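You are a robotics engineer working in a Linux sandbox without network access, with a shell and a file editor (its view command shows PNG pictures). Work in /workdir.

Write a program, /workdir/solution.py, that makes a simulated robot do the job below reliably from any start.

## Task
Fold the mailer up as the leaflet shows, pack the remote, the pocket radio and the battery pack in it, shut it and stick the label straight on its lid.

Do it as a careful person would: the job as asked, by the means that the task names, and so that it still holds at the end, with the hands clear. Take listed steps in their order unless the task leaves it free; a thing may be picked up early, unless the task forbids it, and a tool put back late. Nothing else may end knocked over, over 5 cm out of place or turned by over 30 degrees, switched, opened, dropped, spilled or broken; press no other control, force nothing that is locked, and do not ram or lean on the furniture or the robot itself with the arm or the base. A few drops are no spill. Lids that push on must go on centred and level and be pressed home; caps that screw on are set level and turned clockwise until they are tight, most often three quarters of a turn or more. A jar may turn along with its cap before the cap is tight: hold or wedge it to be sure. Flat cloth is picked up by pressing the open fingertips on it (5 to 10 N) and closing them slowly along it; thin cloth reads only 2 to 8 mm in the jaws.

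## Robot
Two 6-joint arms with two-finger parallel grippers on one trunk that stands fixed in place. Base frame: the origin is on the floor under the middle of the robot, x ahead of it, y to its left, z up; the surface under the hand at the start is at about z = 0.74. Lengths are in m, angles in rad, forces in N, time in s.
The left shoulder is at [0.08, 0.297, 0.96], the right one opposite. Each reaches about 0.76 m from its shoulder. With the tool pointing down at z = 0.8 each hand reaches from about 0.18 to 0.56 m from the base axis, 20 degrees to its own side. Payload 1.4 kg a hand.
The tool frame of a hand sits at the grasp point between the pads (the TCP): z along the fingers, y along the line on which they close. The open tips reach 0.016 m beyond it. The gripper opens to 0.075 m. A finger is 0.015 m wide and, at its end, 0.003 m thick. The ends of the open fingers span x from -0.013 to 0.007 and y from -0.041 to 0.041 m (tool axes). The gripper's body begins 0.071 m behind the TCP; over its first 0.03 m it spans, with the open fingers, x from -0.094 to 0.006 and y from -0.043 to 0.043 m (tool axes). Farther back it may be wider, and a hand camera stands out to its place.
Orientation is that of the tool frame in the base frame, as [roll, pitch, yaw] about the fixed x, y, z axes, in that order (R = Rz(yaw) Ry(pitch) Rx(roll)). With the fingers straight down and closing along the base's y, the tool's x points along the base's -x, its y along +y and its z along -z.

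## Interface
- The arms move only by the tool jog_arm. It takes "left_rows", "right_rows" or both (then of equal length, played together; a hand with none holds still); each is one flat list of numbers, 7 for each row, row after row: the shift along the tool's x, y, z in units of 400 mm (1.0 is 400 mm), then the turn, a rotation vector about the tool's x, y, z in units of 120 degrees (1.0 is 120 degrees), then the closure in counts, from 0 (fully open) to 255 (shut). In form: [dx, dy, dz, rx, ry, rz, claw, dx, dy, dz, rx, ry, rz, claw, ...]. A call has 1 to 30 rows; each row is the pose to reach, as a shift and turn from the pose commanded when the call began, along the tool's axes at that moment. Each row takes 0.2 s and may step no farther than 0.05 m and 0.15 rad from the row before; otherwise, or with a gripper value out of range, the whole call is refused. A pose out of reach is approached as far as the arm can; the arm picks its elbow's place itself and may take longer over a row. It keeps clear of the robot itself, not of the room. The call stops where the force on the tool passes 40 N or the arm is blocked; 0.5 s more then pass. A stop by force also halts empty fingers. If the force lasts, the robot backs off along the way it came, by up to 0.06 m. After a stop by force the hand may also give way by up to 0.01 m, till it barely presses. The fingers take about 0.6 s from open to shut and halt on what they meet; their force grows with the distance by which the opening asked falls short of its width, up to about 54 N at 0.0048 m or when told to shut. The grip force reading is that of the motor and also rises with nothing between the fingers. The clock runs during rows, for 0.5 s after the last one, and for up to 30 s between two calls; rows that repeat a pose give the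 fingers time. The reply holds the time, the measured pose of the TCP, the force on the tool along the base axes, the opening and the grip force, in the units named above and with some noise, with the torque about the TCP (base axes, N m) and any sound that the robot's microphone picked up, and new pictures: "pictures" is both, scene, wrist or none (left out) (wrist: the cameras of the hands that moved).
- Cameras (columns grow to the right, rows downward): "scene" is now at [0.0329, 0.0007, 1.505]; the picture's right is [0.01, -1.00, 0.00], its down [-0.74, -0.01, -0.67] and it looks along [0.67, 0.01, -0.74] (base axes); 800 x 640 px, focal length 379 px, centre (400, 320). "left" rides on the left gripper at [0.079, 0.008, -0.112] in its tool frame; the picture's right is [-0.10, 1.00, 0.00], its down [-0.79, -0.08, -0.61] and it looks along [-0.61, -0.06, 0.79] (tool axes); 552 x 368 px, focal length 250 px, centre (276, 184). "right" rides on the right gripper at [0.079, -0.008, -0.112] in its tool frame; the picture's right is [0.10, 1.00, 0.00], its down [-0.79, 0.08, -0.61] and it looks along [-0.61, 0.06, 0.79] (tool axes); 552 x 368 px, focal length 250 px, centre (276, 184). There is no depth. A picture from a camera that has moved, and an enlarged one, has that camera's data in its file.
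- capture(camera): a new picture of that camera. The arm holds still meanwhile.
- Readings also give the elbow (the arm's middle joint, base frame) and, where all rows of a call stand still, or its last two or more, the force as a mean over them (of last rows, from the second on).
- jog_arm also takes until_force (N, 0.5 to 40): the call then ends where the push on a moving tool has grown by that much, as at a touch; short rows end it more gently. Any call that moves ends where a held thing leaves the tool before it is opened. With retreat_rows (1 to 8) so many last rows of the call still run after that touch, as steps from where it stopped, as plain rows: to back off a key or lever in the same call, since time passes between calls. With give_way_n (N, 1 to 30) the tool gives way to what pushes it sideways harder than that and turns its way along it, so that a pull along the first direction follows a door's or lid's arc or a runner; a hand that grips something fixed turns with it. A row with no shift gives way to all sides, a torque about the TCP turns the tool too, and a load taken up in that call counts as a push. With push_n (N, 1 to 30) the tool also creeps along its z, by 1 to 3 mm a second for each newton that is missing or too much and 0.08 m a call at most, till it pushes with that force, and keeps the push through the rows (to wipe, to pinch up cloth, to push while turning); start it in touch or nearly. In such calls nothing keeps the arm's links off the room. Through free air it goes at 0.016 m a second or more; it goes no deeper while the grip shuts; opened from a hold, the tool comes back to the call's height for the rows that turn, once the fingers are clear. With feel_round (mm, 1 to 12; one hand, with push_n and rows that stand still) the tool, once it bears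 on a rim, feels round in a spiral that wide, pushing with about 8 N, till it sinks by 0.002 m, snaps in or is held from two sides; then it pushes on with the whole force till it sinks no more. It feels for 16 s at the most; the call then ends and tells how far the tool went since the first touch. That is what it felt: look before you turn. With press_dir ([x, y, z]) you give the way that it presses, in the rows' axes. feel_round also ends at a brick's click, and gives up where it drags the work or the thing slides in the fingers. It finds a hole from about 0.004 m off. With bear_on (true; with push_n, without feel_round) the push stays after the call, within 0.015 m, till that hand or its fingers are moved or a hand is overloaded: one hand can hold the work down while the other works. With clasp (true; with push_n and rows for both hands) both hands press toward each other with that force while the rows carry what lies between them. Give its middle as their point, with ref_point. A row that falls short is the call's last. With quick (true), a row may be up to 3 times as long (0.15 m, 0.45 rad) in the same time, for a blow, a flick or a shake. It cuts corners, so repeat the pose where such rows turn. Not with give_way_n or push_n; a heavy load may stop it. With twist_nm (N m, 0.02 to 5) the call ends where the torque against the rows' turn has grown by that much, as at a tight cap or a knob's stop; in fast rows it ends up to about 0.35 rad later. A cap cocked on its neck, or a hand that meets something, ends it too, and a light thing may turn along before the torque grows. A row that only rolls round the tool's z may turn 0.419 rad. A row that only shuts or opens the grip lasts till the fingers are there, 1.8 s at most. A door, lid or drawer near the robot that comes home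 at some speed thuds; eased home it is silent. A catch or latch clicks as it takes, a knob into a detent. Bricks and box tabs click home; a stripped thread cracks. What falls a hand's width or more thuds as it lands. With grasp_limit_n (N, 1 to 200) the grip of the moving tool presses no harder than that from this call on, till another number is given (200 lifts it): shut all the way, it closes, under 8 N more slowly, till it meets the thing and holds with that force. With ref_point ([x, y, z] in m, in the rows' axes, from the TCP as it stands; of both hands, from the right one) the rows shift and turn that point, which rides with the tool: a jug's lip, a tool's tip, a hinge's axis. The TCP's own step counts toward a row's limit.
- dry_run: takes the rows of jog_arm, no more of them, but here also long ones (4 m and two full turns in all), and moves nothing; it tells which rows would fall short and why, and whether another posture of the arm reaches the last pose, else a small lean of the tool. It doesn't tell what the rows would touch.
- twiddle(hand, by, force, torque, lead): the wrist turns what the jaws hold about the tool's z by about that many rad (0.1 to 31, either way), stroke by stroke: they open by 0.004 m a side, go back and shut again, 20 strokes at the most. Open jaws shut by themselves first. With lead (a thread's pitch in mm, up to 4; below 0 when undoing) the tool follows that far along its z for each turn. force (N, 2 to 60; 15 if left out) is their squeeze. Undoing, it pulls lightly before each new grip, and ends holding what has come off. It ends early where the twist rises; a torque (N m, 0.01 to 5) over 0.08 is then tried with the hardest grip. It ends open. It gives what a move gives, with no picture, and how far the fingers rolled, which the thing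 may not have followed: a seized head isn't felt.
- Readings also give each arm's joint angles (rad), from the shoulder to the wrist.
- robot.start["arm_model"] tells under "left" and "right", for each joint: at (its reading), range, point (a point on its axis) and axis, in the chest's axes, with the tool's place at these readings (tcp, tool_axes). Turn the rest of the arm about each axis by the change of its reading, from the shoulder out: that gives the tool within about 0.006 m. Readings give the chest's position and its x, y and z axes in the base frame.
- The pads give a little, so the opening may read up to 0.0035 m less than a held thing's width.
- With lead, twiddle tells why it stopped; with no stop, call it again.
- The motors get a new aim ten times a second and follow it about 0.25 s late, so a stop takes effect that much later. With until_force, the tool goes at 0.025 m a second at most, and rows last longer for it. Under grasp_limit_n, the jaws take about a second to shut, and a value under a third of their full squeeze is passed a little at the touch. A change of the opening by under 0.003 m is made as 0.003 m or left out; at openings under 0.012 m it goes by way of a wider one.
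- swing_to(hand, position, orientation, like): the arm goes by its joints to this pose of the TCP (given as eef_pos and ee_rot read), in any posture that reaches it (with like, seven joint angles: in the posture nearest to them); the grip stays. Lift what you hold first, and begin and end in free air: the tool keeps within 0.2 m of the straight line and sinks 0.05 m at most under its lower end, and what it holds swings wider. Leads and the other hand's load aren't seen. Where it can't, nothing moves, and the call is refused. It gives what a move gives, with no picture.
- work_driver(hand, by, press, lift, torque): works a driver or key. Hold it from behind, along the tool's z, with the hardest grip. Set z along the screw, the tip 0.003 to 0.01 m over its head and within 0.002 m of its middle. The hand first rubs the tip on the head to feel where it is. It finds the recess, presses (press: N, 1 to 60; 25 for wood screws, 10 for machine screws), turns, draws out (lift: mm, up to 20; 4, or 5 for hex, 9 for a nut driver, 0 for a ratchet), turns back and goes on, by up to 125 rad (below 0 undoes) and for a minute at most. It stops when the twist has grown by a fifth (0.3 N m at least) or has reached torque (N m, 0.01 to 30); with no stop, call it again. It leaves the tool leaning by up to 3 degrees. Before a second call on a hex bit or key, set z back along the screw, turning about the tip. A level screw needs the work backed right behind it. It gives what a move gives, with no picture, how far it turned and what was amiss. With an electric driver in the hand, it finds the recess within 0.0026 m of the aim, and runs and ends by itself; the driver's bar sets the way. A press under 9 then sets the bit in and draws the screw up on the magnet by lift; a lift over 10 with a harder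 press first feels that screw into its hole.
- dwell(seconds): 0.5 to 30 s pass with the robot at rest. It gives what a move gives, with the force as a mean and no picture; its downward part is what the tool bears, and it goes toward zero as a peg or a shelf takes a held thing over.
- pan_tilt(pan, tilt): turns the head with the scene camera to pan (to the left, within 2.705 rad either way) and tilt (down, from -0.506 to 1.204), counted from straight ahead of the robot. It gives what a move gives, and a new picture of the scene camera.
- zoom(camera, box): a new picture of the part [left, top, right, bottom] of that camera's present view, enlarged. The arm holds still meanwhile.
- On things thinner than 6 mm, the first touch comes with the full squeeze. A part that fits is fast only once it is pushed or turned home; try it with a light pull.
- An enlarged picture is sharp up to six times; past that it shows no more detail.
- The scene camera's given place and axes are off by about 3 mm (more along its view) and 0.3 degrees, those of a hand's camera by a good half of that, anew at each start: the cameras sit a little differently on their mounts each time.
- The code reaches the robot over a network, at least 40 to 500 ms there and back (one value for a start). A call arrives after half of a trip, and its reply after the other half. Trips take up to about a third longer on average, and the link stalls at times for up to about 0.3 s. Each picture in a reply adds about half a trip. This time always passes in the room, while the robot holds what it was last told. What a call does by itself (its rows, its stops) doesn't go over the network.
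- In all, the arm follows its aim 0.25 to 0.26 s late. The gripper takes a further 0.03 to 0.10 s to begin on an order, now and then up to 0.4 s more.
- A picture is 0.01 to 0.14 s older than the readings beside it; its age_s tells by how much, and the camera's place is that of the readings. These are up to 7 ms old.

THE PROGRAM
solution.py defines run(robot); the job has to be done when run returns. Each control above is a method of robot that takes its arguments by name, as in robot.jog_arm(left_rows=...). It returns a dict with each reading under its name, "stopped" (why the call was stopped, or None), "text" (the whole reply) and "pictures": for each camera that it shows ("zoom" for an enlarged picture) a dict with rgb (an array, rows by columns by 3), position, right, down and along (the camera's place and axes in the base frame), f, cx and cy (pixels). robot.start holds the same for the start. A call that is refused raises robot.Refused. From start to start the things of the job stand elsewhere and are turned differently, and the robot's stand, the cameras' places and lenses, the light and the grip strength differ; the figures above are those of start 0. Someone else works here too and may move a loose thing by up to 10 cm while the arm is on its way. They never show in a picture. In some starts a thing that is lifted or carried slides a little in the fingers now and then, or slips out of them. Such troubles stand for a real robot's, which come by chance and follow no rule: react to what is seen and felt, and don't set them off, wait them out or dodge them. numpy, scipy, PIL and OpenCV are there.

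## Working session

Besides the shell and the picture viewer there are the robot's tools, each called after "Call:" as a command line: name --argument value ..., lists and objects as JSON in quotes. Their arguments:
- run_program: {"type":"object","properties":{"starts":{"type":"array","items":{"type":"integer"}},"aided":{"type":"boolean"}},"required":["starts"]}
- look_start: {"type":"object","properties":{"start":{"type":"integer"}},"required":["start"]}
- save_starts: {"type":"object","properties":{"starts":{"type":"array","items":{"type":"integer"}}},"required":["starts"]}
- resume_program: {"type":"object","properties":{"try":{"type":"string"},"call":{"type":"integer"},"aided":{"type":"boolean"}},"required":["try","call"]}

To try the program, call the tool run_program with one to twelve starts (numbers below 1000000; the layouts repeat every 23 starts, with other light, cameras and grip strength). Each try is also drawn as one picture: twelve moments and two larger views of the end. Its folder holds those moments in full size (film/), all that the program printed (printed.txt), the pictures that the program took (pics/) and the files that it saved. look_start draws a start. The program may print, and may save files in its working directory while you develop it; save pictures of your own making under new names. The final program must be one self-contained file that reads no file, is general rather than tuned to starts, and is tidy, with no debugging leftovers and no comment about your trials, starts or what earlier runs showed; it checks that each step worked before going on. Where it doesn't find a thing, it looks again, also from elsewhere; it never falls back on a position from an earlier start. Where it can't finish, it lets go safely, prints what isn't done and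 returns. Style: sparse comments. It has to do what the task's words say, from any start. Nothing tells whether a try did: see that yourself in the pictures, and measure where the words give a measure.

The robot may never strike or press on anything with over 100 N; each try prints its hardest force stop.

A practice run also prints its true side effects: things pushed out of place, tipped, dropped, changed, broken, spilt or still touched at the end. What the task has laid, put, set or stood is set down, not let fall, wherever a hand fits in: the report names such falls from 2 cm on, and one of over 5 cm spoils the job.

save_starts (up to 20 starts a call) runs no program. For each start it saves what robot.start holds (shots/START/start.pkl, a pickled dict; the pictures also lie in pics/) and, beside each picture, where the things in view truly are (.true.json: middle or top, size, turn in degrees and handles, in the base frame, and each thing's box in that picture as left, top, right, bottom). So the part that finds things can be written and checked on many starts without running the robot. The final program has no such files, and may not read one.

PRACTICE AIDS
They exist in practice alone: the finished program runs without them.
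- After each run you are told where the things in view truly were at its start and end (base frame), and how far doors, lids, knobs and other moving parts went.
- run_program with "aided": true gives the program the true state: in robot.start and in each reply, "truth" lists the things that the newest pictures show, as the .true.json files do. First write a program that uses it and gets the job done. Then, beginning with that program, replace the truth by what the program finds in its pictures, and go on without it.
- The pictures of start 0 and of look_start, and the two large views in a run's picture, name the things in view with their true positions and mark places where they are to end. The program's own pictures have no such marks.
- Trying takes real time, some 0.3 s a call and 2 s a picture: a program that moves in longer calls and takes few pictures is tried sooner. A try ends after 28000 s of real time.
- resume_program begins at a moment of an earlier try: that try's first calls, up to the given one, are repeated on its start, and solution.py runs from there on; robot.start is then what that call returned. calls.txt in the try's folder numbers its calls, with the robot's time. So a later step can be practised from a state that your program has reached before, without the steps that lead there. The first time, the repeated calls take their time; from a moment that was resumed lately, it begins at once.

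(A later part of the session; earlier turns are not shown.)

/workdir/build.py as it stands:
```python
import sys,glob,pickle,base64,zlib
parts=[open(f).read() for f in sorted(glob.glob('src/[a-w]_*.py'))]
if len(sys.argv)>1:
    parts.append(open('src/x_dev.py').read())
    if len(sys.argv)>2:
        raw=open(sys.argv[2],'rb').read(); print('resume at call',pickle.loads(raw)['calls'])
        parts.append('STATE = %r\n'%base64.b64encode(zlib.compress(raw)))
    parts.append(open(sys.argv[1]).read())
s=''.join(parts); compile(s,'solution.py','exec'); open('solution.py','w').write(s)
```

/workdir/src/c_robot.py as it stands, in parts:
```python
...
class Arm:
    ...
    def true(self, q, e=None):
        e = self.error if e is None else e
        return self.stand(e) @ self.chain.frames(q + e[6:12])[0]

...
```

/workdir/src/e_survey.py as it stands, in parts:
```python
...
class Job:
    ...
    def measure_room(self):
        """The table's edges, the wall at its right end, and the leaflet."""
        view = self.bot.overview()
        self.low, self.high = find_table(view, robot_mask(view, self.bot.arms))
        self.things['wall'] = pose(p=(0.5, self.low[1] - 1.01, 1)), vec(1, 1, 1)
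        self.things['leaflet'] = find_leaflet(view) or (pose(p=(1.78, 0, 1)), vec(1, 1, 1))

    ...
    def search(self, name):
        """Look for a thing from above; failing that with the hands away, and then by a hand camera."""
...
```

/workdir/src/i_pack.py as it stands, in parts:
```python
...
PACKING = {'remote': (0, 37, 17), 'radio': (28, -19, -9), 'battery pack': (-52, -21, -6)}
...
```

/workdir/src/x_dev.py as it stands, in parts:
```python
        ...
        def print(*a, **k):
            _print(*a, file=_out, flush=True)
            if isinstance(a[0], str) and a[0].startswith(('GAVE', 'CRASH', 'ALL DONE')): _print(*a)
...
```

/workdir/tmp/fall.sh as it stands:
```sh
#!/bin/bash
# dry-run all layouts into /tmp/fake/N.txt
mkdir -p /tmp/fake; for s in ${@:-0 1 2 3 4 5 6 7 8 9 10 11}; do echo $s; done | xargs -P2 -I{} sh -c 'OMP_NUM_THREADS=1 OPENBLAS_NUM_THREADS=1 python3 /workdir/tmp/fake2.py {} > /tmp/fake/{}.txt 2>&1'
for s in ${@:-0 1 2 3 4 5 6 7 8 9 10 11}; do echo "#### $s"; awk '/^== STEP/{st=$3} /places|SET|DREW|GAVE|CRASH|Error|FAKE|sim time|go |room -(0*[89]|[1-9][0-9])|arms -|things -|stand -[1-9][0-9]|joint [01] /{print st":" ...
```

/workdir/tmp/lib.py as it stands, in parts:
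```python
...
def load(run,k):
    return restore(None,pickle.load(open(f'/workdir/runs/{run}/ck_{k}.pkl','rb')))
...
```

```bash
cd /workdir; cat src/h_shut.py src/i_pack.py src/j_label.py
```

```text
# ---------------------------------------------------------------- the lid
def twist(job, arm, panel, point, directions, most):
    """Take a panel by its faces and turn it about its crease, as far as the wrist allows."""
    bot, holder = job.bot, other(job, arm)
    first, lid = job.angles.get(panel, 0), job.angles.get('lid', 0)

    def state(angle):
        return {panel: angle, 'lid': np.interp(angle, (first, first + 40), (lid, 0))}

    def held(angle, direction, flip, back=0):
        return by_faces(job, panel, state(angle), point, direction, flip, back)
    arc, beside = np.linspace(first, 0.88 * most - 10, 7), holder.balls(holder.q, holder.gap)
    option, _ = choose(job, arm, lambda *o: [held(first, *o, 0.045)] + [held(a, *o) for a in arc], (directions, (1, -1)),
                       [{panel: a} for a in (first, *arc)], 0.003, beside, 'a fold of the lid', [panel])
    last = arc[-1]
    while last < most:
        q = arm.joints_for(held(last + 2, *option), arm.chain.at, -0.3)[0]
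        balls = arm.balls(q, 0)
        if arm.slack(q) < 0.06 or min(gap_to_balls(balls, beside).min(), gap_to_blocks(balls, blocks(job, skip=[panel])).min()) < 0.002:
            break
        last += 2
    go(job, arm, held(first, *option, 0.045), claw_for(0.05))
    bot.move({arm: held(first, *option)})
    bot.grip({arm: SHUT}, grasp_limit_n=200)
    say(job, arm, f'{panel} held {arm.gap}')
    bot.move({arm: [held(a, *option) for a in np.linspace(first, last, 10)[1:]]}, speed=0.12)
    say(job, arm, f'{panel} {last}')
    bot.wait(4)
    job.angles.update(state(0.57 * last))
    bot.move({arm: [held(a, *option) for a in np.linspace(last, 0.58 * last, 5)[1:]]})
    bot.grip({arm: claw_for(0.025)})
    bot.move({arm: held(0.58 * last, *option, 0.05)})


def pinch_wing(job, arm):
    """With one finger behind the lid, the hand pushes its wing over and squeezes it, so that it stays turned in."""
    bot, holder = job.bot, other(job, arm)
    wing = 'wing' + side_of(job, arm)[1]

    def pinch(angle, tilt, roll, out=0, gap=None):
        gap = gap or (40 * sin(angle) + 8) / 1000
        return inward(job, arm, (92 + 40 * cos(angle) + out, 70 - 500 * gap, 140), 180, tilt, roll), claw_for(gap)
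    first = job.angles[wing] - 8
    option, _ = choose(job, arm, lambda *o: [pinch(first, *o, 22)[0], pinch(160, *o)[0]], ((55, 62, 48, 40), (0, 180)), [{}, {}], 0.03, holder.balls(holder.q, 0),
                       'a wing', [wing])
    go(job, arm, *pinch(first, *option, 22))
    for part in ((first, 75, 90), (110, 130), (145, 160)):
        bot.move({arm: [pinch(a, *option) for a in part]}, speed=0.08, rest=2)
        say(job, arm, f'pinch {part[-1]} {arm.gap}')
    bot.wait(5)
    bot.move({arm: [pinch(145, *option, 0, 0.04), pinch(125, *option, 0, 0.075)]}, speed=0.05, rest=2)
    bot.move({arm: pinch(65, *option, 22, 0.075)}, speed=0.12)
    job.look(**{wing: 90})


def twist_wing(job, arm, most):
    s, letter = side_of(job, arm)
    twist(job, arm, 'wing' + letter, (s * 120, 203), [-90 - s * tilt for tilt in (70, 62, 55)], most)


def fold_wing(job, arm):
    if job.angles['wing' + side_of(job, arm)[1]] < 50:
        twist_wing(job, arm, 130)
    pinch_wing(job, arm)


def fold_flap(job, arm):
    twist(job, arm, 'flap', (30, 282), (-135, -120, -150), 100)


def fingertip_on(job, arm, panel, y, lean, side, roll, **angles):
    """Shut fingertips on the middle line of a panel's outer face; the hand leans to its own side and toward the front."""
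    T = inward(job, arm, job.on(panel, 0, y, 0, **angles), 180, side, roll)
    return touching(hinge(apply(T, [0, 0, TIP]), job.way(1, 0, 0), rad(lean)) @ T, job.normal(panel, **angles))


def shut_lid(job):
    """The left hand leads the lid down by its flap and tucks the flap in behind the front wall, while the right bears on the lid's hinge."""
    bot, left, right = job.bot, job.left, job.right
    first = job.angles['lid'], job.angles['flap']
    lead = np.linspace(first, (max(45, first[0] + 2), 64), 5)
    tuck = [(max(lid, lead[-1, 0]), flap) for lid, flap in ((48, 78), (50, 92), (52, 104), (54, 113), (56, 114), (62, 113), (68, 112), (73, 108))]
    trimming = 0.8 * job.B[:3, 1:3] @ job.B[:3, 1:3].T

    def pusher(lid, flap, more, *turn):
        return fingertip_on(job, left, 'flap', 293, np.interp(lid + flap, (50, 120, 180), (0, 10, 45)) + more, *turn, lid=lid, flap=flap)

    def presser(lid, more, *turn):
        return fingertip_on(job, left, 'lid', 225, 25 + more, *turn, lid=lid)

    def brace(lid, *turn):
        return fingertip_on(job, right, 'lid', 151, *turn, lid=lid)

    def on_flap(lid, flap):
        return pusher(lid, flap, *lefts), np.interp(flap, (45, 64, 92, 114), (1, 2.5, 7, 9)) * job.normal('flap', lid=lid, flap=flap)

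    def bearing(lid, force):
        return right.pressing(brace(lid, *rights), force * job.normal('lid', lid=lid + 8))
    arc = [lead[-1], *tuck[1::2]]
    states = [{'lid': lid, 'flap': flap} for lid, flap in arc]
    lefts, swept = choose(job, left, lambda *o: [pusher(*p, *o) for p in (first, *arc)] + [presser(90, *o)], ((0, 8, -8), (30, 38, 20, 46), (0, 180)),
                          [{}, *states, {'lid': 90, 'flap': 90}], name='the tuck flap')
    rights, _ = choose(job, right, lambda *o: [shifted(brace(lid, *o), h * UP) for lid, h in ((45, 0.03), (45, 0), (90, 0))],
                       ((10, 20, 0, -10), (30, 38, 20, 46), (0, -45, 180)), [{'lid': lid} for lid in (45, 45, 90)], 0, swept[1:], 'the lid')
    go(job, left, shifted(pusher(*first, *lefts), -0.02 * job.normal('flap')), SHUT)
    for lid, flap in lead:
        bot.steer({left: on_flap(lid, flap)}, trimming, speed=0.08)
        say(job, left, f'lead {lid:.0f} {flap:.0f} trim {_f(left.trim * 1e3)}')
    job.angles.update(states[0])
    go(job, right, shifted(brace(lid, *rights), 0.02 * UP), SHUT)
    bot.move({right: [brace(lid, *rights), bearing(lid, 2)]}, speed=0.08)
    for lid, flap in tuck:
        bot.steer({left: on_flap(lid, flap)}, trimming, {right: bearing(lid, np.interp(flap, (70, 92, 106), (3, 8, 15)))}, speed=0.06)
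        say(job, left, f'tuck {lid:.0f} {flap} trim {_f(left.trim * 1e3)}')
        say(job, right, '    ')
    bot.move({left: [pusher(73, 99, *lefts), shifted(pusher(73, 99, *lefts), job.way(0, -0.025, 0.028))], right: bearing(74, 14)}, speed=0.06)
    job.angles.update(lid=72, flap=98)
    go(job, left, presser(60, *lefts))
    say(job, left, 'over')
    bot.move({left: [presser(80, *lefts), left.pressing(presser(90, *lefts), -8 * UP)], right: [bearing(80, 10), brace(85, *rights)]}, speed=0.06)
    bot.move({right: shifted(brace(85, *rights), 0.05 * UP)})
    bot.wait(5)
    say(job, left, 'home')
    bot.move({left: [presser(lid, *lefts) for lid in (90, 75, 55)]}, speed=0.1)
    job.angles.update(lid=58, flap=45)
    job.free_view()
    job.look(failed={'lid': 56, 'flap': 45}, lid=90, flap=90)


# ---------------------------------------------------------------- the things to pack
# Where each thing goes in the box (mm), and how far the hand leans toward the front to keep off the walls.
PACKING = {'remote': (0, 37, 17), 'radio': (28, -19, -9), 'battery pack': (-52, -21, -6)}


def thing_grip(F, pitch, flip, at, above=0.0):
    """The pose that holds a thing lying at F by its long sides."""
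    along = vec(sin(pitch), 0, -cos(pitch))
    T = tool_at(vec(at, 0, 0.003 + 0.0065 * abs(sin(pitch))), along, flip * np.cross(along, vec(0, 1, 0)))
    return shifted(F @ T, above * UP)


def plan_shift(job, name, goal):
    """How to take a thing so that it can be set down at the goal: the turn of its frame in the grasp, and the grip."""
    size, F = SIZES[name], job.places[name]

    def turn(quarters, lean, skew):
        return pose(p=size[1] / 2 * abs(sin(lean)) * UP / 2) @ pose(rot([0, 0, rad(90 * quarters + skew)]) @ rot([rad(lean), 0, 0]))

    def stroke(quarters, lean, skew, *grip):
        return [thing_grip(G, *grip, h) for G, h in ((F @ turn(quarters, lean, skew), 0.06), (F @ turn(quarters, lean, skew), 0), (goal, 0.1), (goal, 0))]
    quarters = (0, 1, 2, 3) if size[0] < 0.06 else (0, 2)
    for leans, skews, ats, least in (((0,), (0,), (0,), -0.012), ((0, 10, -10), (0, 14, -14), (0, -0.2 * size[0], 0.2 * size[0]), -0.018)):
        try:
            option, _ = choose(job, job.left, stroke, (quarters, leans, skews, (0, 12, -12, 24, -24, 34, -34, 43, -43), (1, -1), ats),
                               gap=size[1] + 0.008, name='the ' + name, skip=[name], least=least)
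            return turn(*option[:3]), option[3:]
        except Trouble:
            pass
    return None, None


def draw_near(job, name):
    """A fingertip behind one end of a thing draws that end toward the shoulder."""
    arm, size, F = job.left, SIZES[name], job.places[name]
    away = np.sign(F[:3, 1] @ (F[:3, 3] - arm.chain.point[0]))

    def stroke(end, tilt, roll):
        tip = apply(F, [end * (size[0] / 2 - 0.016), away * (size[1] / 2 + 0.008 + size[2] * sin(tilt) / cos(tilt)), 0.006])
        azimuth = azimuth_from(arm, tip)
        T = tool_at(tip, heading(azimuth, tilt), heading(azimuth, tilt - 90)) @ pose(rot([0, 0, rad(roll)]))
        return [shifted(T, up * UP - back * heading(azimuth, 90)) for back, up in ((0, 0.035), (0, 0), (0.075, 0), (0.065, 0.04))]
    option, _ = choose(job, arm, stroke, ((1, -1, 0), (30, 15, 38, 46, 54), (0, 90, -90)), name='the ' + name, skip=[name])
    way = stroke(*option)
    go(job, arm, way[0], SHUT)
    job.bot.move({arm: way[1:]}, speed=0.08)


def holds(arm, name):
    return abs(arm.gap + 0.001 - SIZES[name][1]) < 0.007


def take(job, name, goal):
    """Pick a thing up; gives its grip, or None if it has to be looked for again."""
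    bot, arm, size = job.bot, job.left, SIZES[name]
    turn, grip = plan_shift(job, name, goal)
    if grip is None:
        draw_near(job, name)
        return None
    F = job.places[name]
    view = bot.hand_view(arm, go(job, arm, thing_grip(F @ turn, *grip, 0.06), claw_for(min(0.075, size[1] + 0.026)), pictures='wrist'))
    seen = job.spot(view, name, F[:3, 3])
    audit_thing(job, view, name, seen)
    if seen is not None:
        spin = wrap(yaw_of(seen) - yaw_of(F), np.pi / 2 if size[0] < 0.06 else np.pi)
        if np.linalg.norm(seen[:3, 3] - F[:3, 3]) > 0.035 or abs(spin) > rad(12):
            return None
        F = flat_pose(*seen[:2, 3], yaw_of(F) + spin / 2)
    bot.move({arm: [thing_grip(F @ turn, *grip, h) for h in (0.025, 0.001)]}, speed=0.1)
    bot.settle({arm: thing_grip(F @ turn, *grip)}, 0.002, 1)
    bot.grip({arm: SHUT}, grasp_limit_n=35)
    say(job, arm, f'gripped {name} {arm.gap}')
    if not holds(arm, name):
        bot.grip({arm: OPEN})
    bot.move({arm: thing_grip(F @ turn, *grip, 0.035)}, speed=0.1)
    return grip if holds(arm, name) else None


def set_down(job, name, goal, grip, height):
    """Carry the held thing over the goal, see how it sits in the fingers, and set it down."""
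    bot, arm, size = job.bot, job.left, SIZES[name]
    in_hand, radius = inv(thing_grip(np.eye(4), *grip)), size[2] / 2 + 0.002
    load = balls_at(in_hand, [(x * (size[0] / 2 - radius), y * (size[1] / 2 - radius), size[2] / 2) for x in (-1, -0.5, 0, 0.5, 1) for y in (-1, 1)], radius)
    del job.things[name]
    view = bot.hand_view(arm, go_laden(job, arm, thing_grip(goal, *grip, height), load, pictures='wrist'))
    if holds(arm, name):
        mask = robot_mask(view, [arm], 3)
        view.T = flat_pose(0.4, 0, 0) @ inv(arm.now @ in_hand) @ view.T
        seen = find_thing(view, mask, name, (0.28, -0.1), (0.52, 0.1))
        slid = 0 if seen is None else np.clip(seen[0, 3] - 0.4, -0.04, 0.04)
        audit_thing(job, view, name, seen, slid)
        grip = (*grip[:2], grip[2] - slid)
        bot.move({arm: [thing_grip(goal, *grip, h) for h in (height - 0.01, 0.02)]}, speed=0.1)
        bot.settle({arm: thing_grip(goal, *grip, 0.018)}, 0.002, 1)
        bot.move({arm: shifted(arm.aim, -0.02 * UP)}, speed=0.04, rest=1)
        say(job, arm, f'set {name} {arm.gap}')
    bot.move({arm: (shifted(arm.now, 0.001 * UP), claw_for(size[1] + 0.008))}, rest=3)
    bot.move({arm: [shifted(arm.aim, h * UP) for h in (0.025, height)]}, speed=0.1)


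def parking_places(job, name, busy):
    """Free places on the table, the handiest first."""
    size, F, shoulder = SIZES[name], job.places[name], job.left.chain.point[0]
    outline = np.array([(x, y, 0) for x in np.linspace(-0.5, 0.5, 5) for y in (-0.5, 0.5)]) * size
    others, found = [block for n, block in job.things.items() if n != name], []
    for x in np.arange(0.3, 0.58, 0.02):
        for y in np.arange(0.1, job.high[1], 0.02):
            for yaw in rad([0, 45, 90, 135]):
                P = apply(flat_pose(x, y, yaw), outline)
                balls = np.c_[P + 0.005 * UP, np.zeros(len(P))]
                room = min((P[:, :2] - job.low).min() - 0.025, (job.high - P[:, :2]).min() - 0.025, gap_to_blocks(balls, others).min() - 0.035, gap_to_balls(balls, busy).min() - 0.008)
                reach = np.hypot(x - shoulder[0], y - shoulder[1])
                found.append((-300 * min(room, 0) + 4 * max(reach - 0.42, 0) + np.hypot(x - F[0, 3], y - F[1, 3]) + 0.03 * abs(wrap(yaw - yaw_of(F), np.pi)), x, y, yaw))
    return [flat_pose(*f[1:]) for f in sorted(found)[:12]]


def in_the_way(job, name, busy):
    return gap_to_blocks(busy, [job.things[name]]).min() < 0


def clear_away(job, busy):
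    """Move the things out of the space that `busy` fills with balls."""
    for name in sorted(PACKING, key=lambda n: -job.places[n][1, 3]):
        for attempt in range(7):
            if not in_the_way(job, name, busy):
                break
            goal = parking_places(job, name, busy)[attempt // 2]
            grip = take(job, name, goal)
            if grip:
                set_down(job, name, goal, grip, 0.045)
                job.note(name, goal)
            job.free_view()
            job.search(name)
        else:
            raise Trouble(f'the {name} could not be moved out of the way')


def packed(job, name):
    return (abs(apply(inv(job.B), job.places[name][:3, 3])[:2]) < (0.09, 0.06)).all()


def seek_in_box(job, name):
    view = job.bot.overview(corners(job.B, job.angles))
    mask = robot_mask(view, job.bot.arms)
    fill_hull(mask, view, apply(panel_frames(job.B, job.angles)['front'], PLATES[1]), 1)
    F = find_thing(view, mask, name, job.B[:2, 3] - 0.12, job.B[:2, 3] + 0.12, z=TABLE + CARD)
    audit_thing(job, view, name, F)
    return F is not None and job.note(name, F) is not None


def pack(job, name):
    x, y, lean = PACKING[name]
    for _ in range(6):
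        job.search(name)
        if packed(job, name):
            return
        goal = job.B @ pose(rot([rad(lean), 0, 0]), (x / 1000, y / 1000, CARD + SIZES[name][1] / 2 * abs(sin(lean))))
        grip = take(job, name, goal)
        if grip:
            set_down(job, name, goal, grip, 0.095)
        job.free_view()
        job.look()
        if grip and seek_in_box(job, name) and packed(job, name):
            return
    raise Trouble(f'the {name} is not in the mailer')


# ---------------------------------------------------------------- the label
LABEL = vec(0.076, 0.114)
NIP = 0.012
# How much deeper the label gets into the fingers as they shut on it.
CREEP = 0.006
LID_TOP = 0.0675


def tab_pose(F, turn, flip, pitch, back=0):
    """The pose that holds the free end of a label lying at F, bent up by `pitch`; the fingers lie at `turn` to its length."""
    along = vec(-sin(turn), cos(turn), 0)
    tip = pose(rot([-rad(pitch), 0, 0]), (0.024 * np.clip(turn / 60, -1, 1), NIP - LABEL[1] / 2, 0))
    return F @ tip @ tool_at(-back * along, along, flip * np.cross(UP, along))


def scoop(job, F, grip, pitch):
    """Rows that bring the lower finger under the label's free end, lift that end and shut on it."""
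    below = NIP * sin(pitch) / cos(pitch) + 0.005
    gap = (below + 0.008) / cos(pitch)
    return [(shifted(by_finger(job, tab_pose(F, *grip, pitch, back), g, (0, 0, -1)), z * UP - short * F[:3, 1]), claw_for(g))
            for back, short, z, g in ((0.04, 0.008, -below, gap), (0, 0.022, -below, gap), (0, 0, -below, gap), (0, 0, 0.002, gap), (0, 0, 0.002, 0))]


def label_goal(job):
    return job.B @ pose(p=(0.02, 0.003, LID_TOP))


def lowered(job, grip, pitch, slope, above=0):
    """The held label's far end is over its place while the label slopes down to it."""
    free = LABEL[1] - NIP
    return tab_pose(label_goal(job) @ pose(p=(0, CREEP + free * (1 - cos(slope)), free * sin(slope) + above)), *grip, pitch)


def label_grip(job, F):
    def stroke(turn, flip, taking, laying):
        return ([T for T, _ in scoop(job, F, (turn, flip), taking)[:3:2]] + [lowered(job, (turn, flip), laying, s, 0.01) for s in (laying + 12, 2)]
                + [shifted(lowered(job, (turn, flip), laying, 2, 0.01), job.way(0, -0.038, 0))])
    (turn, flip, taking, laying), _ = choose(job, job.right, stroke, ((0, 15, -15, 30, -30, 45), (-1, 1), (40, 30, 50, 58), (25, 32, 40, 48, 56)),
                                             [{'lid': 90, 'flap': 90}] * 5, 0.02, name='the label', skip=['lid', 'flap'], least=-0.008)
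    return (turn, flip), taking, laying


def take_label(job, F, grip, pitch):
    bot, arm = job.bot, job.right
    rows = scoop(job, F, grip, pitch)
    view = bot.hand_view(arm, go(job, arm, *rows[0], pictures='wrist'))
    seen = job.spot(view, 'label', F[:3, 3])
    audit_thing(job, view, 'label', seen)
    if seen is not None and np.linalg.norm(seen[:3, 3] - F[:3, 3]) > 0.02:
        raise Trouble('the label has moved')
    bot.move({arm: rows[1:3]}, speed=0.06)
    bot.settle({arm: rows[2][0]}, 0.0015)
    bot.move({arm: rows[3]}, speed=0.03)
    bot.move({arm: rows[4]}, speed=0.015, rest=3, grasp_limit_n=200)
    lab(job, 'shut', F)
    free = LABEL[1] - NIP
    bot.move({arm: [tab_pose(F @ pose(p=(0, free * (1 - cos(a)), free * sin(a) + h)), *grip, pitch) for a, h in ((15, 0), (30, 0), (pitch + 10, 0), (pitch + 10, 0.03))]}, speed=0.06)
    lab(job, 'peeled', F)


def lay_label(job, grip, pitch):
    bot, left, right = job.bot, job.left, job.right
    hanging = pitch + 14
    label = balls_at(inv(tab_pose(np.eye(4), *grip, 0)), [(x, y, 0) for x in (-0.025, 0.025) for y in (-0.015, 0.015, 0.045)], 0.016)
    go_laden(job, right, lowered(job, grip, pitch, hanging, 0.04), label)
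    bot.move({right: lowered(job, grip, pitch, hanging, 0.012)}, speed=0.1)
    lab(job, 'hover')
    bot.move({right: [lowered(job, grip, pitch, slope) for slope in (hanging, 0.6 * hanging, 10, 2)]}, speed=0.04)
    hold_down(job, left, (-20,), (25, 35), (180, 165, 195), right.balls(right.q, 0.02), [{}], z=LID_TOP * 1000, force=10)
    bot.move({right: (by_finger(job, lowered(job, grip, pitch, 3), 0.014, (0, 0, -1)), claw_for(0.014))}, speed=0.03, rest=3)
    bot.move({right: [shifted(right.aim, job.way(0, -out, 0.1 * out)) for out in (0.008, 0.038)]}, speed=0.04)
    lab(job, 'out')
    let_go(job, left)


def press_label(job):
    """Dab the label down, along its middle and then along its edges."""
    arm = job.right

    def tip(y, z, force=0):
        return arm.pressing(inward(job, arm, (20, y, LID_TOP * 1000 + z), 90, 12, 0), -force * UP)
    job.free_view()
    for gap, ys in ((0, range(13, -53, -13)), (0, (26, 39, 52)), (0.052, range(52, -53, -26))):
        go(job, arm, tip(ys[0], 15), claw_for(gap))
        job.bot.move({arm: [row for y in ys for row in (tip(y, 8), tip(y, 0), tip(y, 0, 7), tip(y, 0, 7.1), tip(y, 0), tip(y, 10))]}, speed=0.1)
        lab(job, 'dabbed')
    job.free_view()


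def stick_label(job):
    job.free_view()
    F = job.search('label')
    grip, taking, laying = label_grip(job, F)
    take_label(job, F, grip, taking)
    lay_label(job, grip, laying)
    press_label(job)
    job.look()
    view = job.bot.overview(corners(job.B, job.angles), 0.3)
    seen = job.spot(view, 'label', job.B[:3, 3], TABLE + LID_TOP)
    audit_thing(job, view, 'label', seen)
    if seen is None or apart(seen, label_goal(job))[0] > 0.04:
        raise Trouble('the label is not on the lid')
```

```bash
cd /workdir; time tmp/fall.sh 0 1 7 2>&1 | tail -70
```

```text
5:   call 76 rows 9 ['right'] joint 51 arms 353 stand 16 things -19 <<<<<<
5:   call 77 rows 23 ['left'] joint 43 arms 253 stand 16 things -19 <<<<<<
5:   call 78 rows 3 ['left'] joint 51 arms 247 stand 16 things -19 <<<<<<
5:   call 79 rows 3 ['left'] joint 51 arms 240 stand 16 things -19 <<<<<<
5:   call 80 rows 2 ['left'] joint 51 arms 237 stand 16 things -19 <<<<<<
5:   call 81 rows 2 ['left'] joint 51 arms 236 stand 16 things -19 <<<<<<
5:   call 82 rows 1 ['left'] joint 51 arms 236 stand 16 things -19 <<<<<<
5:   call 83 rows 1 ['left'] joint 51 arms 237 stand 16 things -19 <<<<<<
5:   call 84 rows 1 ['left'] joint 51 arms 238 stand 16 things -19 <<<<<<
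5:   call 85 rows 2 ['left'] joint 51 arms 225 stand 16 things -19 <<<<<<
5:   call 86 rows 2 ['left'] joint 51 arms 229 stand 16 things -19 <<<<<<
5:   call 87 rows 6 ['left'] joint 51 arms 232 stand 16 things -19 <<<<<<
5:   call 88 rows 6 ['left'] joint 51 arms 231 stand 16 things -19 <<<<<<
5:   call 89 rows 6 ['left'] joint 51 arms 231 stand 16 things -19 <<<<<<
5:   call 90 rows 6 ['left'] joint 51 arms 231 stand 16 things -19 <<<<<<
5:   call 91 rows 11 ['left'] joint 32 arms 234 stand 16 things -19 <<<<<<
5:   call 92 rows 4 ['right'] joint 40 arms 265 stand 38 things -10 <<<<<<
12:  choose the side r [-15.0, 28.0] room -11 slack 0.70 feeder:-11@0/arm8
12:   call 145 rows 12 ['right'] joint 45 arms 141 stand 53 things -5 <<<<<<
12:   call 146 rows 3 ['left'] joint 32 arms 262 stand 68 things -5 <<<<<<
12:   call 147 rows 5 ['right'] joint 32 arms 231 stand 69 things -2 <<<<<<
14:   call 164 rows 12 ['right'] joint 29 arms 150 stand 65 things -6 <<<<<<
14:  choose the top of a wall r [25.0, 135.0] room -8 slack 0.77 wingR:-8@0/body3
14:   call 185 rows 13 ['right'] joint 74 arms 87 stand 94 things -6 <<<<<<
14:   call 188 rows 12 ['right'] joint 74 arms 88 stand 88 things -3 <<<<<<
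17:  SET remote [0.427 0.08 ]
18:  SET radio [0.371 0.052]
19:  choose the battery pack l [3.0, 0.0, 0.0, 34.0, -1.0, 0.0] room -10 slack 0.37 topL:-10@3/fin15 innerL:-9@3/fin15 outerL:-6@3/fin15 bearL:-6@3/fi
19:  SET battery pack [0.369 0.132]
20:   call 274 rows 4 ['right'] joint 15 arms 392 stand 75 things -10 <<<<<<
20:   call 275 rows 13 ['left'] joint 10 arms 281 stand 75 things -2 <<<<<<
20:   call 276 rows 21 ['left'] joint 17 arms 162 stand 75 things -2 <<<<<<
20:   call 277 rows 9 ['left'] joint 10 arms 172 stand 75 things -2 <<<<<<
21:  FAKE holder vs wingL 48
21:   call 278 rows 17 ['left'] joint 10 arms 239 stand 75 things -2 <<<<<<
21:   call 279 rows 2 ['left'] joint 45 arms 202 stand 75 things -2 <<<<<<
21:   call 280 rows 1 ['left'] joint 45 arms 214 stand 75 things -2 <<<<<<
21:   call 281 rows 27 ['left'] joint 38 arms 27 stand 70 things -2 <<<<<<
21:   call 283 rows 12 ['left'] joint 38 arms 37 stand 68 things -2 <<<<<<
21:   call 284 rows 1 ['left'] joint 38 arms 151 stand 74 things -2 <<<<<<
21:   call 285 rows 2 ['left'] joint 28 arms 158 stand 34 things -2 <<<<<<
21:   call 286 rows 17 ['left'] joint 30 arms 177 stand 35 things -2 <<<<<<
21:   call 287 rows 17 ['left'] joint 36 arms 207 stand 75 things -2 <<<<<<
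21:   call 288 rows 6 ['left'] joint 52 arms 175 stand 75 things -2 <<<<<<
21:   call 289 rows 4 ['left'] joint 57 arms 154 stand 75 things -2 <<<<<<
21:   call 290 rows 4 ['left'] joint 52 arms 151 stand 75 things -2 <<<<<<
21:   call 292 rows 7 ['left'] joint 54 arms 148 stand 75 things -2 <<<<<<
21:   call 293 rows 3 ['left'] joint 50 arms 170 stand 75 things -2 <<<<<<
22:   call 294 rows 14 ['left'] joint 15 arms 228 stand 75 things -2 <<<<<<
22:   call 295 rows 3 ['right'] joint 15 arms 393 stand 88 things -10 <<<<<<
22:  FAKE holder vs flap -4
23:  FAKE holder vs wingR 32
23:  choose a wing r [55.0, 0.0] room -14 slack 0.64 flap:-14@1/fin10
25:   call 348 rows 10 ['left'] joint 27 arms -4 stand 24 things 60 <<<<<<
26:sim time 939 calls 379 looks 38 cpu 32
#### 7
1:places [0.39 0.  ] [0.39 0.06] [0.39 0.05]
1:  SET remote [0.48 0.34]
1:  SET radio [0.3  0.32]
1:  SET battery pack [0.4  0.36]
17:  SET remote [0.427 0.06 ]
18:  SET radio [0.371 0.032]
19:  SET battery pack [0.369 0.112]
21:  FAKE holder vs wingL 46
22:  FAKE holder vs flap -7
23:  FAKE holder vs wingR 33
23:  choose a wing r [55.0, 0.0] room -14 slack 0.63 flap:-14@1/fin10
25:   call 354 rows 10 ['left'] joint 33 arms -2 stand 24 things 232 <<<<<<
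26:   call 375 rows 5 ['right'] joint 61 arms -2 stand 61 things 279 <<<<<<
26:sim time 937 calls 388 looks 37 cpu 30
real	1m2.679s
user	1m31.178s
sys	0m3.293s
```

```bash
cd /workdir; ls shots; sed -n 1,200p tmp/fake2.py
```

```text
0
1
10
11
2
3
4
5
6
7
8
9
"""kinematic dry run of the whole job:  python3 tmp/fake2.py START [first last]"""
import sys,os,pickle,glob,numpy as np,time
exec(''.join(open(f).read() for f in sorted(glob.glob('/workdir/src/[a-x]_*.py'))))
os.makedirs('/tmp/fake',exist_ok=True); os.chdir('/tmp/fake')
N=int(sys.argv[1])
class Refused(Exception): pass
class Fake:
    Refused=Refused
    def __init__(s):
        s.start=pickle.load(open(f'/workdir/shots/{N}/start.pkl','rb')); s.arms={h:Arm(s.start,h) for h in HANDS}
        s.order={h:a.order.copy() for h,a in s.arms.items()}; s.q={h:a.q.copy() for h,a in s.arms.items()}; s.claw={h:0 for h in HANDS}; s.t=0; s.n=0; s.pics=0
    def reply(s,dt):
        s.t+=dt+0.3; r=dict(clock=s.t,stopped=None,text='',pictures={})
        for h in HANDS:
            T=s.arms[h].chain.frames(s.q[h])[0]
            r[h+'_eef_pos']=T[:3,3].tolist(); r[h+'_ee_rot']=Rotation.from_matrix(T[:3,:3]).as_euler('xyz').tolist()
            r[h+'_joint angles']=np.insert(s.q[h],2,0).tolist(); r[h+'_finger_gap']=max(0.002,round(0.075*(1-s.claw[h]/255),4)); r[h+'_wrist_force']=[0,0,0]; r[h+'_gripper_force']=0
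        for k in ('scene','zoom','left','right'): r['pictures'][k]=s.start['pictures']['scene']
        return r
    def check(s):
        A,B=(s.arms[h].balls(s.q[h],0.075*(1-s.claw[h]/255)) for h in HANDS)
        jm=min(np.minimum(s.q[h]-a.chain.range[:,0],a.chain.range[:,1]-s.q[h]).min() for h,a in s.arms.items())
        T=[job.things[n] for n in ('feeder','leaflet','wall') if n in job.things]
        return [jm*1e2,1e3*gap_to_balls(A,B).min(),1e3*gap_to_blocks(np.vstack([A,B]),FIXED[1:]).min(),1e3*gap_to_blocks(np.vstack([A,B]),T).min() if T else 99]
    def jog_arm(s,**k):
        s.n+=1; rows={h:np.reshape(k[h+'_rows'],(-1,7)) for h in HANDS if h+'_rows' in k}; n=len(next(iter(rows.values()))); assert n<=30
        O=dict(s.order); C=[]
        for i in range(n):
            for h,r in rows.items():
                T=O[h]@pose(rot(r[i,3:6]*rad(120)),r[i,:3]*0.4); d,a=apart(T,s.order[h])
                if d>0.05 or a>0.15: print('   FAKE refused step',h,i,d,a)
                s.order[h]=T; s.q[h],m=s.arms[h].chain.solve(T,s.q[h]); s.claw[h]=r[i,6]
                if m>0.002: print('   FAKE miss',h,i,m)
            if i%2==0 or i==n-1: C.append(s.check())
        c=np.min(C,0)
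        if c[0]<1.5 or c[1:].min()<2: print('   call',s.n,'rows',n,list(rows),'joint %.0f arms %.0f stand %.0f things %.0f'%tuple(c),'<<<<<<')
        return s.reply(0.2*n+0.5)
    def __getattr__(s,name):
        if name.startswith('_'): raise AttributeError
        def f(**k): s.n+=1; return s.reply(k.get('seconds',0))
        return f
d=pickle.load(open(f'/workdir/runs/048_start{N}/survey.pkl','rb'))
TR={t['name'].replace('pocket ',''):t for w in d['views'].values() for t in w['truth'] or []}
def get_ready(job):
    job.park(); job.B=d['B']; w=d['views']['all']; v=View.__new__(View); v.__dict__.update(w['view']); v.table=table_tint([v])
    job.bot.overview=lambda *a: v
    job.measure_room()
    for n in SIZES: job.note(n,shifted(flat_pose(*TR[n]['centre'][:2],rad(TR[n]['yaw'])),0.075*UP*(n=='label')))
    print('low',job.low,'high',job.high)
def look(job,failed=None,**e):
    job.angles.update(e); job.bot.robot.pics+=1
    if 'last_goal' in globals() and last_goal is not None: pass
Job.get_ready=get_ready; Job.look=look
def search(job,n): return job.note(n,job.places[n])
Job.search=search; Job.spot=lambda job,view,name,near=None,z=None: label_goal(job) if z else None
find_thing=lambda *a,**k: None
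holds=lambda arm,name: True
robot_mask=lambda *a: 0
audit_thing=lab=peek=say=checkpoint=lambda *a,**k: None
_sd=set_down
def set_down(job,name,goal,*a):
    _sd(job,name,goal,*a); job.places[name]=flat_pose(*goal[:2,3],yaw_of(goal)); print('  SET',name,goal[:2,3])
def seek_in_box(job,name): job.note(name,job.places[name]); return True
_dn=draw_near
def draw_near(job,name):
    _dn(job,name); F=job.places[name]; job.places[name]=flat_pose(*(F[:2,3]-0.035*unit((F[:3,3]-job.left.chain.point[0])[:2])),yaw_of(F)); print('  DREW',name)
_ins=insist
def insist(job,what,place,holder,action,least):
    bring(job,place,holder); action[0](job,*action[1:])
_tw=twist
def twist(job,arm,panel,*a):
    h=other(job,arm); b=h.balls(h.joints_for(h.held,h.q)[0],0)
    print('  FAKE holder vs',panel,'%.0f'%(1e3*min(gap_to_blocks(b,panel_blocks(job.B,{**job.angles,'lid':l,panel:x},[n for n in PANELS if n not in (panel,'lid')])).min() for x in range(0,110,10) for l in (0,4))))
    _tw(job,arm,panel,*a)
f=Fake(); job=Job(f); t0=time.time()
dev_run(f,0,int(sys.argv[2]) if len(sys.argv)>2 else 99,job)
print('sim time %.0f calls %d looks %d cpu %.0f'%(f.t,f.n,f.pics,time.time()-t0))
```

Call:
save_starts --starts '[12,13,14,15,16,17,18,19,20,21,22]'

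```text
shots/12: start.pkl, pics/000_scene.true.json, pics/000_right.true.json, pics/000_left.true.json
shots/13: start.pkl, pics/000_scene.true.json, pics/000_right.true.json, pics/000_left.true.json
shots/14: start.pkl, pics/000_scene.true.json, pics/000_right.true.json, pics/000_left.true.json
shots/15: start.pkl, pics/000_scene.true.json, pics/000_right.true.json, pics/000_left.true.json
shots/16: start.pkl, pics/000_scene.true.json, pics/000_right.true.json, pics/000_left.true.json
shots/17: start.pkl, pics/000_scene.true.json, pics/000_right.true.json, pics/000_left.true.json
shots/18: start.pkl, pics/000_scene.true.json, pics/000_right.true.json, pics/000_left.true.json
shots/19: start.pkl, pics/000_scene.true.json, pics/000_right.true.json, pics/000_left.true.json
shots/20: start.pkl, pics/000_scene.true.json, pics/000_right.true.json, pics/000_left.true.json
shots/21: start.pkl, pics/000_scene.true.json, pics/000_right.true.json, pics/000_left.true.json
shots/22: start.pkl, pics/000_scene.true.json, pics/000_right.true.json, pics/000_left.true.json
```

```bash
cd /workdir; grep -l "survey.pkl\|save('survey" tmp/*.py; python3 - <<'E'
import json
for s in range(23):
    T=json.load(open(f'shots/{s}/pics/000_scene.true.json'))
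    T=T if isinstance(T,list) else T.get('things',T)
    o=[]
    for t in T:
        if t['name'] in('mailer','remote','pocket radio','battery pack','label','leaflet') or 'feed' in t['name']:
            c=t.get('centre') or t.get('top'); o.append('%s(%.0f %.0f %.0f)'%(t['name'][:5],c[0]*1e3,c[1]*1e3,t.get('yaw',0)))
    print(s,*o)
E
```

```text
tmp/e35.py
tmp/fake2.py
tmp/t60.py
tmp/t61.py
0 maile(492 56 19) remot(486 502 -87) pocke(659 389 9) batte(619 300 -148) label(426 -313 -71) label(451 -304 -71)
1 maile(403 129 -123) remot(476 436 -10) pocke(316 432 -54) batte(642 488 87) label(345 -220 -88) label(371 -219 -88)
2 maile(427 -12 -122) remot(558 328 -49) pocke(673 246 -87) batte(362 213 -10) label(482 -397 -112)
3 maile(404 -40 -107) remot(348 434 -176) pocke(390 290 164) batte(504 274 28) label(454 -355 -108)
4 maile(327 101 -93) remot(611 345 -1) pocke(382 483 133) batte(589 482 -155) label(536 -203 -112)
5 maile(365 -52 -82) remot(586 256 99) pocke(322 414 83) batte(488 218 -44) label(594 -294 -107)
6 maile(459 -134 -34) remot(408 365 -96) pocke(323 372 76) batte(583 234 78) label(461 -424 -114) label(485 -435 -114)
7 maile(415 -78 -86) remot(583 295 92) pocke(312 284 96) batte(566 155 -42) label(486 -407 -80)
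8 maile(468 80 -149) remot(489 441 2) pocke(337 304 157) batte(465 342 -20) label(461 -322 -127) label(482 -337 -127)
9 maile(424 -166 -118) remot(683 225 171) pocke(689 88 -171) batte(455 232 -128) label(409 -461 -107)
10 maile(391 -102 -87) remot(361 380 -149) pocke(286 229 -46) batte(539 112 -2) label(362 -460 -52)
11 maile(421 61 -60) remot(629 506 -86) pocke(362 342 143) batte(486 521 176) label(539 -327 -72)
12 maile(449 77 -110) remot(414 432 77) pocke(545 373 -29) batte(657 389 9) label(668 -373 -53)
13 maile(336 -76 -77) remot(413 374 177) pocke(288 270 45) batte(471 227 -144) label(542 -438 -72)
14 maile(423 -101 -118) remot(630 218 175) pocke(491 216 69) batte(648 -1 -24) label(567 -483 -50)
15 maile(490 39 37) remot(481 398 -100) pocke(605 378 -82) batte(603 478 123) label(436 -329 -82) label(461 -325 -82)
16 maile(389 80 -97) remot(581 380 16) pocke(404 416 90) batte(562 246 178) label(485 -210 -111) label(509 -219 -111)
17 maile(451 28 156) remot(390 325 90) pocke(521 345 -101) batte(549 239 156) label(405 -385 -90)
18 maile(453 -76 -135) remot(331 255 85) pocke(321 115 -89) batte(465 250 -41) label(356 -505 -78)
19 maile(400 -8 -72) remot(437 304 79) pocke(678 426 -9) batte(538 316 -7) label(500 -379 -53) label(521 -364 -53)
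20 maile(381 -13 -109) remot(466 384 -158) pocke(303 350 -60) batte(333 220 100) label(457 -351 -102)
21 maile(370 -42 -70) remot(383 291 -82) pocke(279 259 -178) batte(551 278 -56) label(483 -350 -106) label(508 -357 -106)
22 maile(361 88 -63) remot(274 435 56) pocke(551 477 -37) batte(460 379 178) label(299 -276 -105) label(324 -283 -105)
```

```bash
cd /workdir; cat tmp/e35.py; python3 build.py tmp/e35.py; ls runs | tail -30
```

```text
def run(robot):
    job=Job(robot); bot=job.bot
    job.survey()
    out=dict(B=job.B, fix=bot.head_fix, start_truth=robot.start.get('truth'), views={})
    def keep(name,v):
        out['views'][name]=dict(view={k:x for k,x in v.__dict__.items() if k!='tints'}, truth=bot.reply.get('truth'), arms=[dict(q=a.q,gap=a.gap) for a in bot.arms]); savepic(name,v.rgb); save('survey',out)
    keep('all',bot.overview())
    keep('leftside',bot.overview(np.array([[x,y,TABLE] for x in (0.24,0.76) for y in (0.02,0.62)]),0))
    keep('rightside',bot.overview(np.array([[x,y,z] for x in (0.28,0.72) for y in (-0.1,-0.58) for z in (0.74,0.82)]),0))
    T=truth(bot.reply)
    if 'label' in T:
        c=np.array(T['label']['centre']); keep('label',bot.overview(np.array([c+[x,y,z] for x in (-0.08,0.08) for y in (-0.08,0.08) for z in (-0.07,0)]),0))
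    keep('leaflet',bot.overview(np.array([[0.8,y,z] for y in (-0.33,0.33) for z in (0.74,1.05)]),0))
048_start3
048_start4
048_start5
048_start6
048_start7
048_start8
048_start9
049_start5
050_start5
051_start0
051_start11
051_start2
051_start5
051_start6
051_start8
052_start0
052_start1
052_start10
052_start11
052_start2
052_start3
052_start4
052_start5
052_start6
052_start7
052_start8
052_start9
053_start3
054_start10
055_start10
```

```bash
cd /workdir; cat >> tmp/e35.py <<'E'
    try:
        job.measure_room(); print('low', job.low, 'high', job.high, 'leaflet', job.things['leaflet'][0][:3, 3], job.things['leaflet'][1])
        for name in ('label', *PACKING): job.search(name)
    except Trouble as t: print('TROUBLE', t)
E
python3 build.py tmp/e35.py
```

```text
(no output)
```

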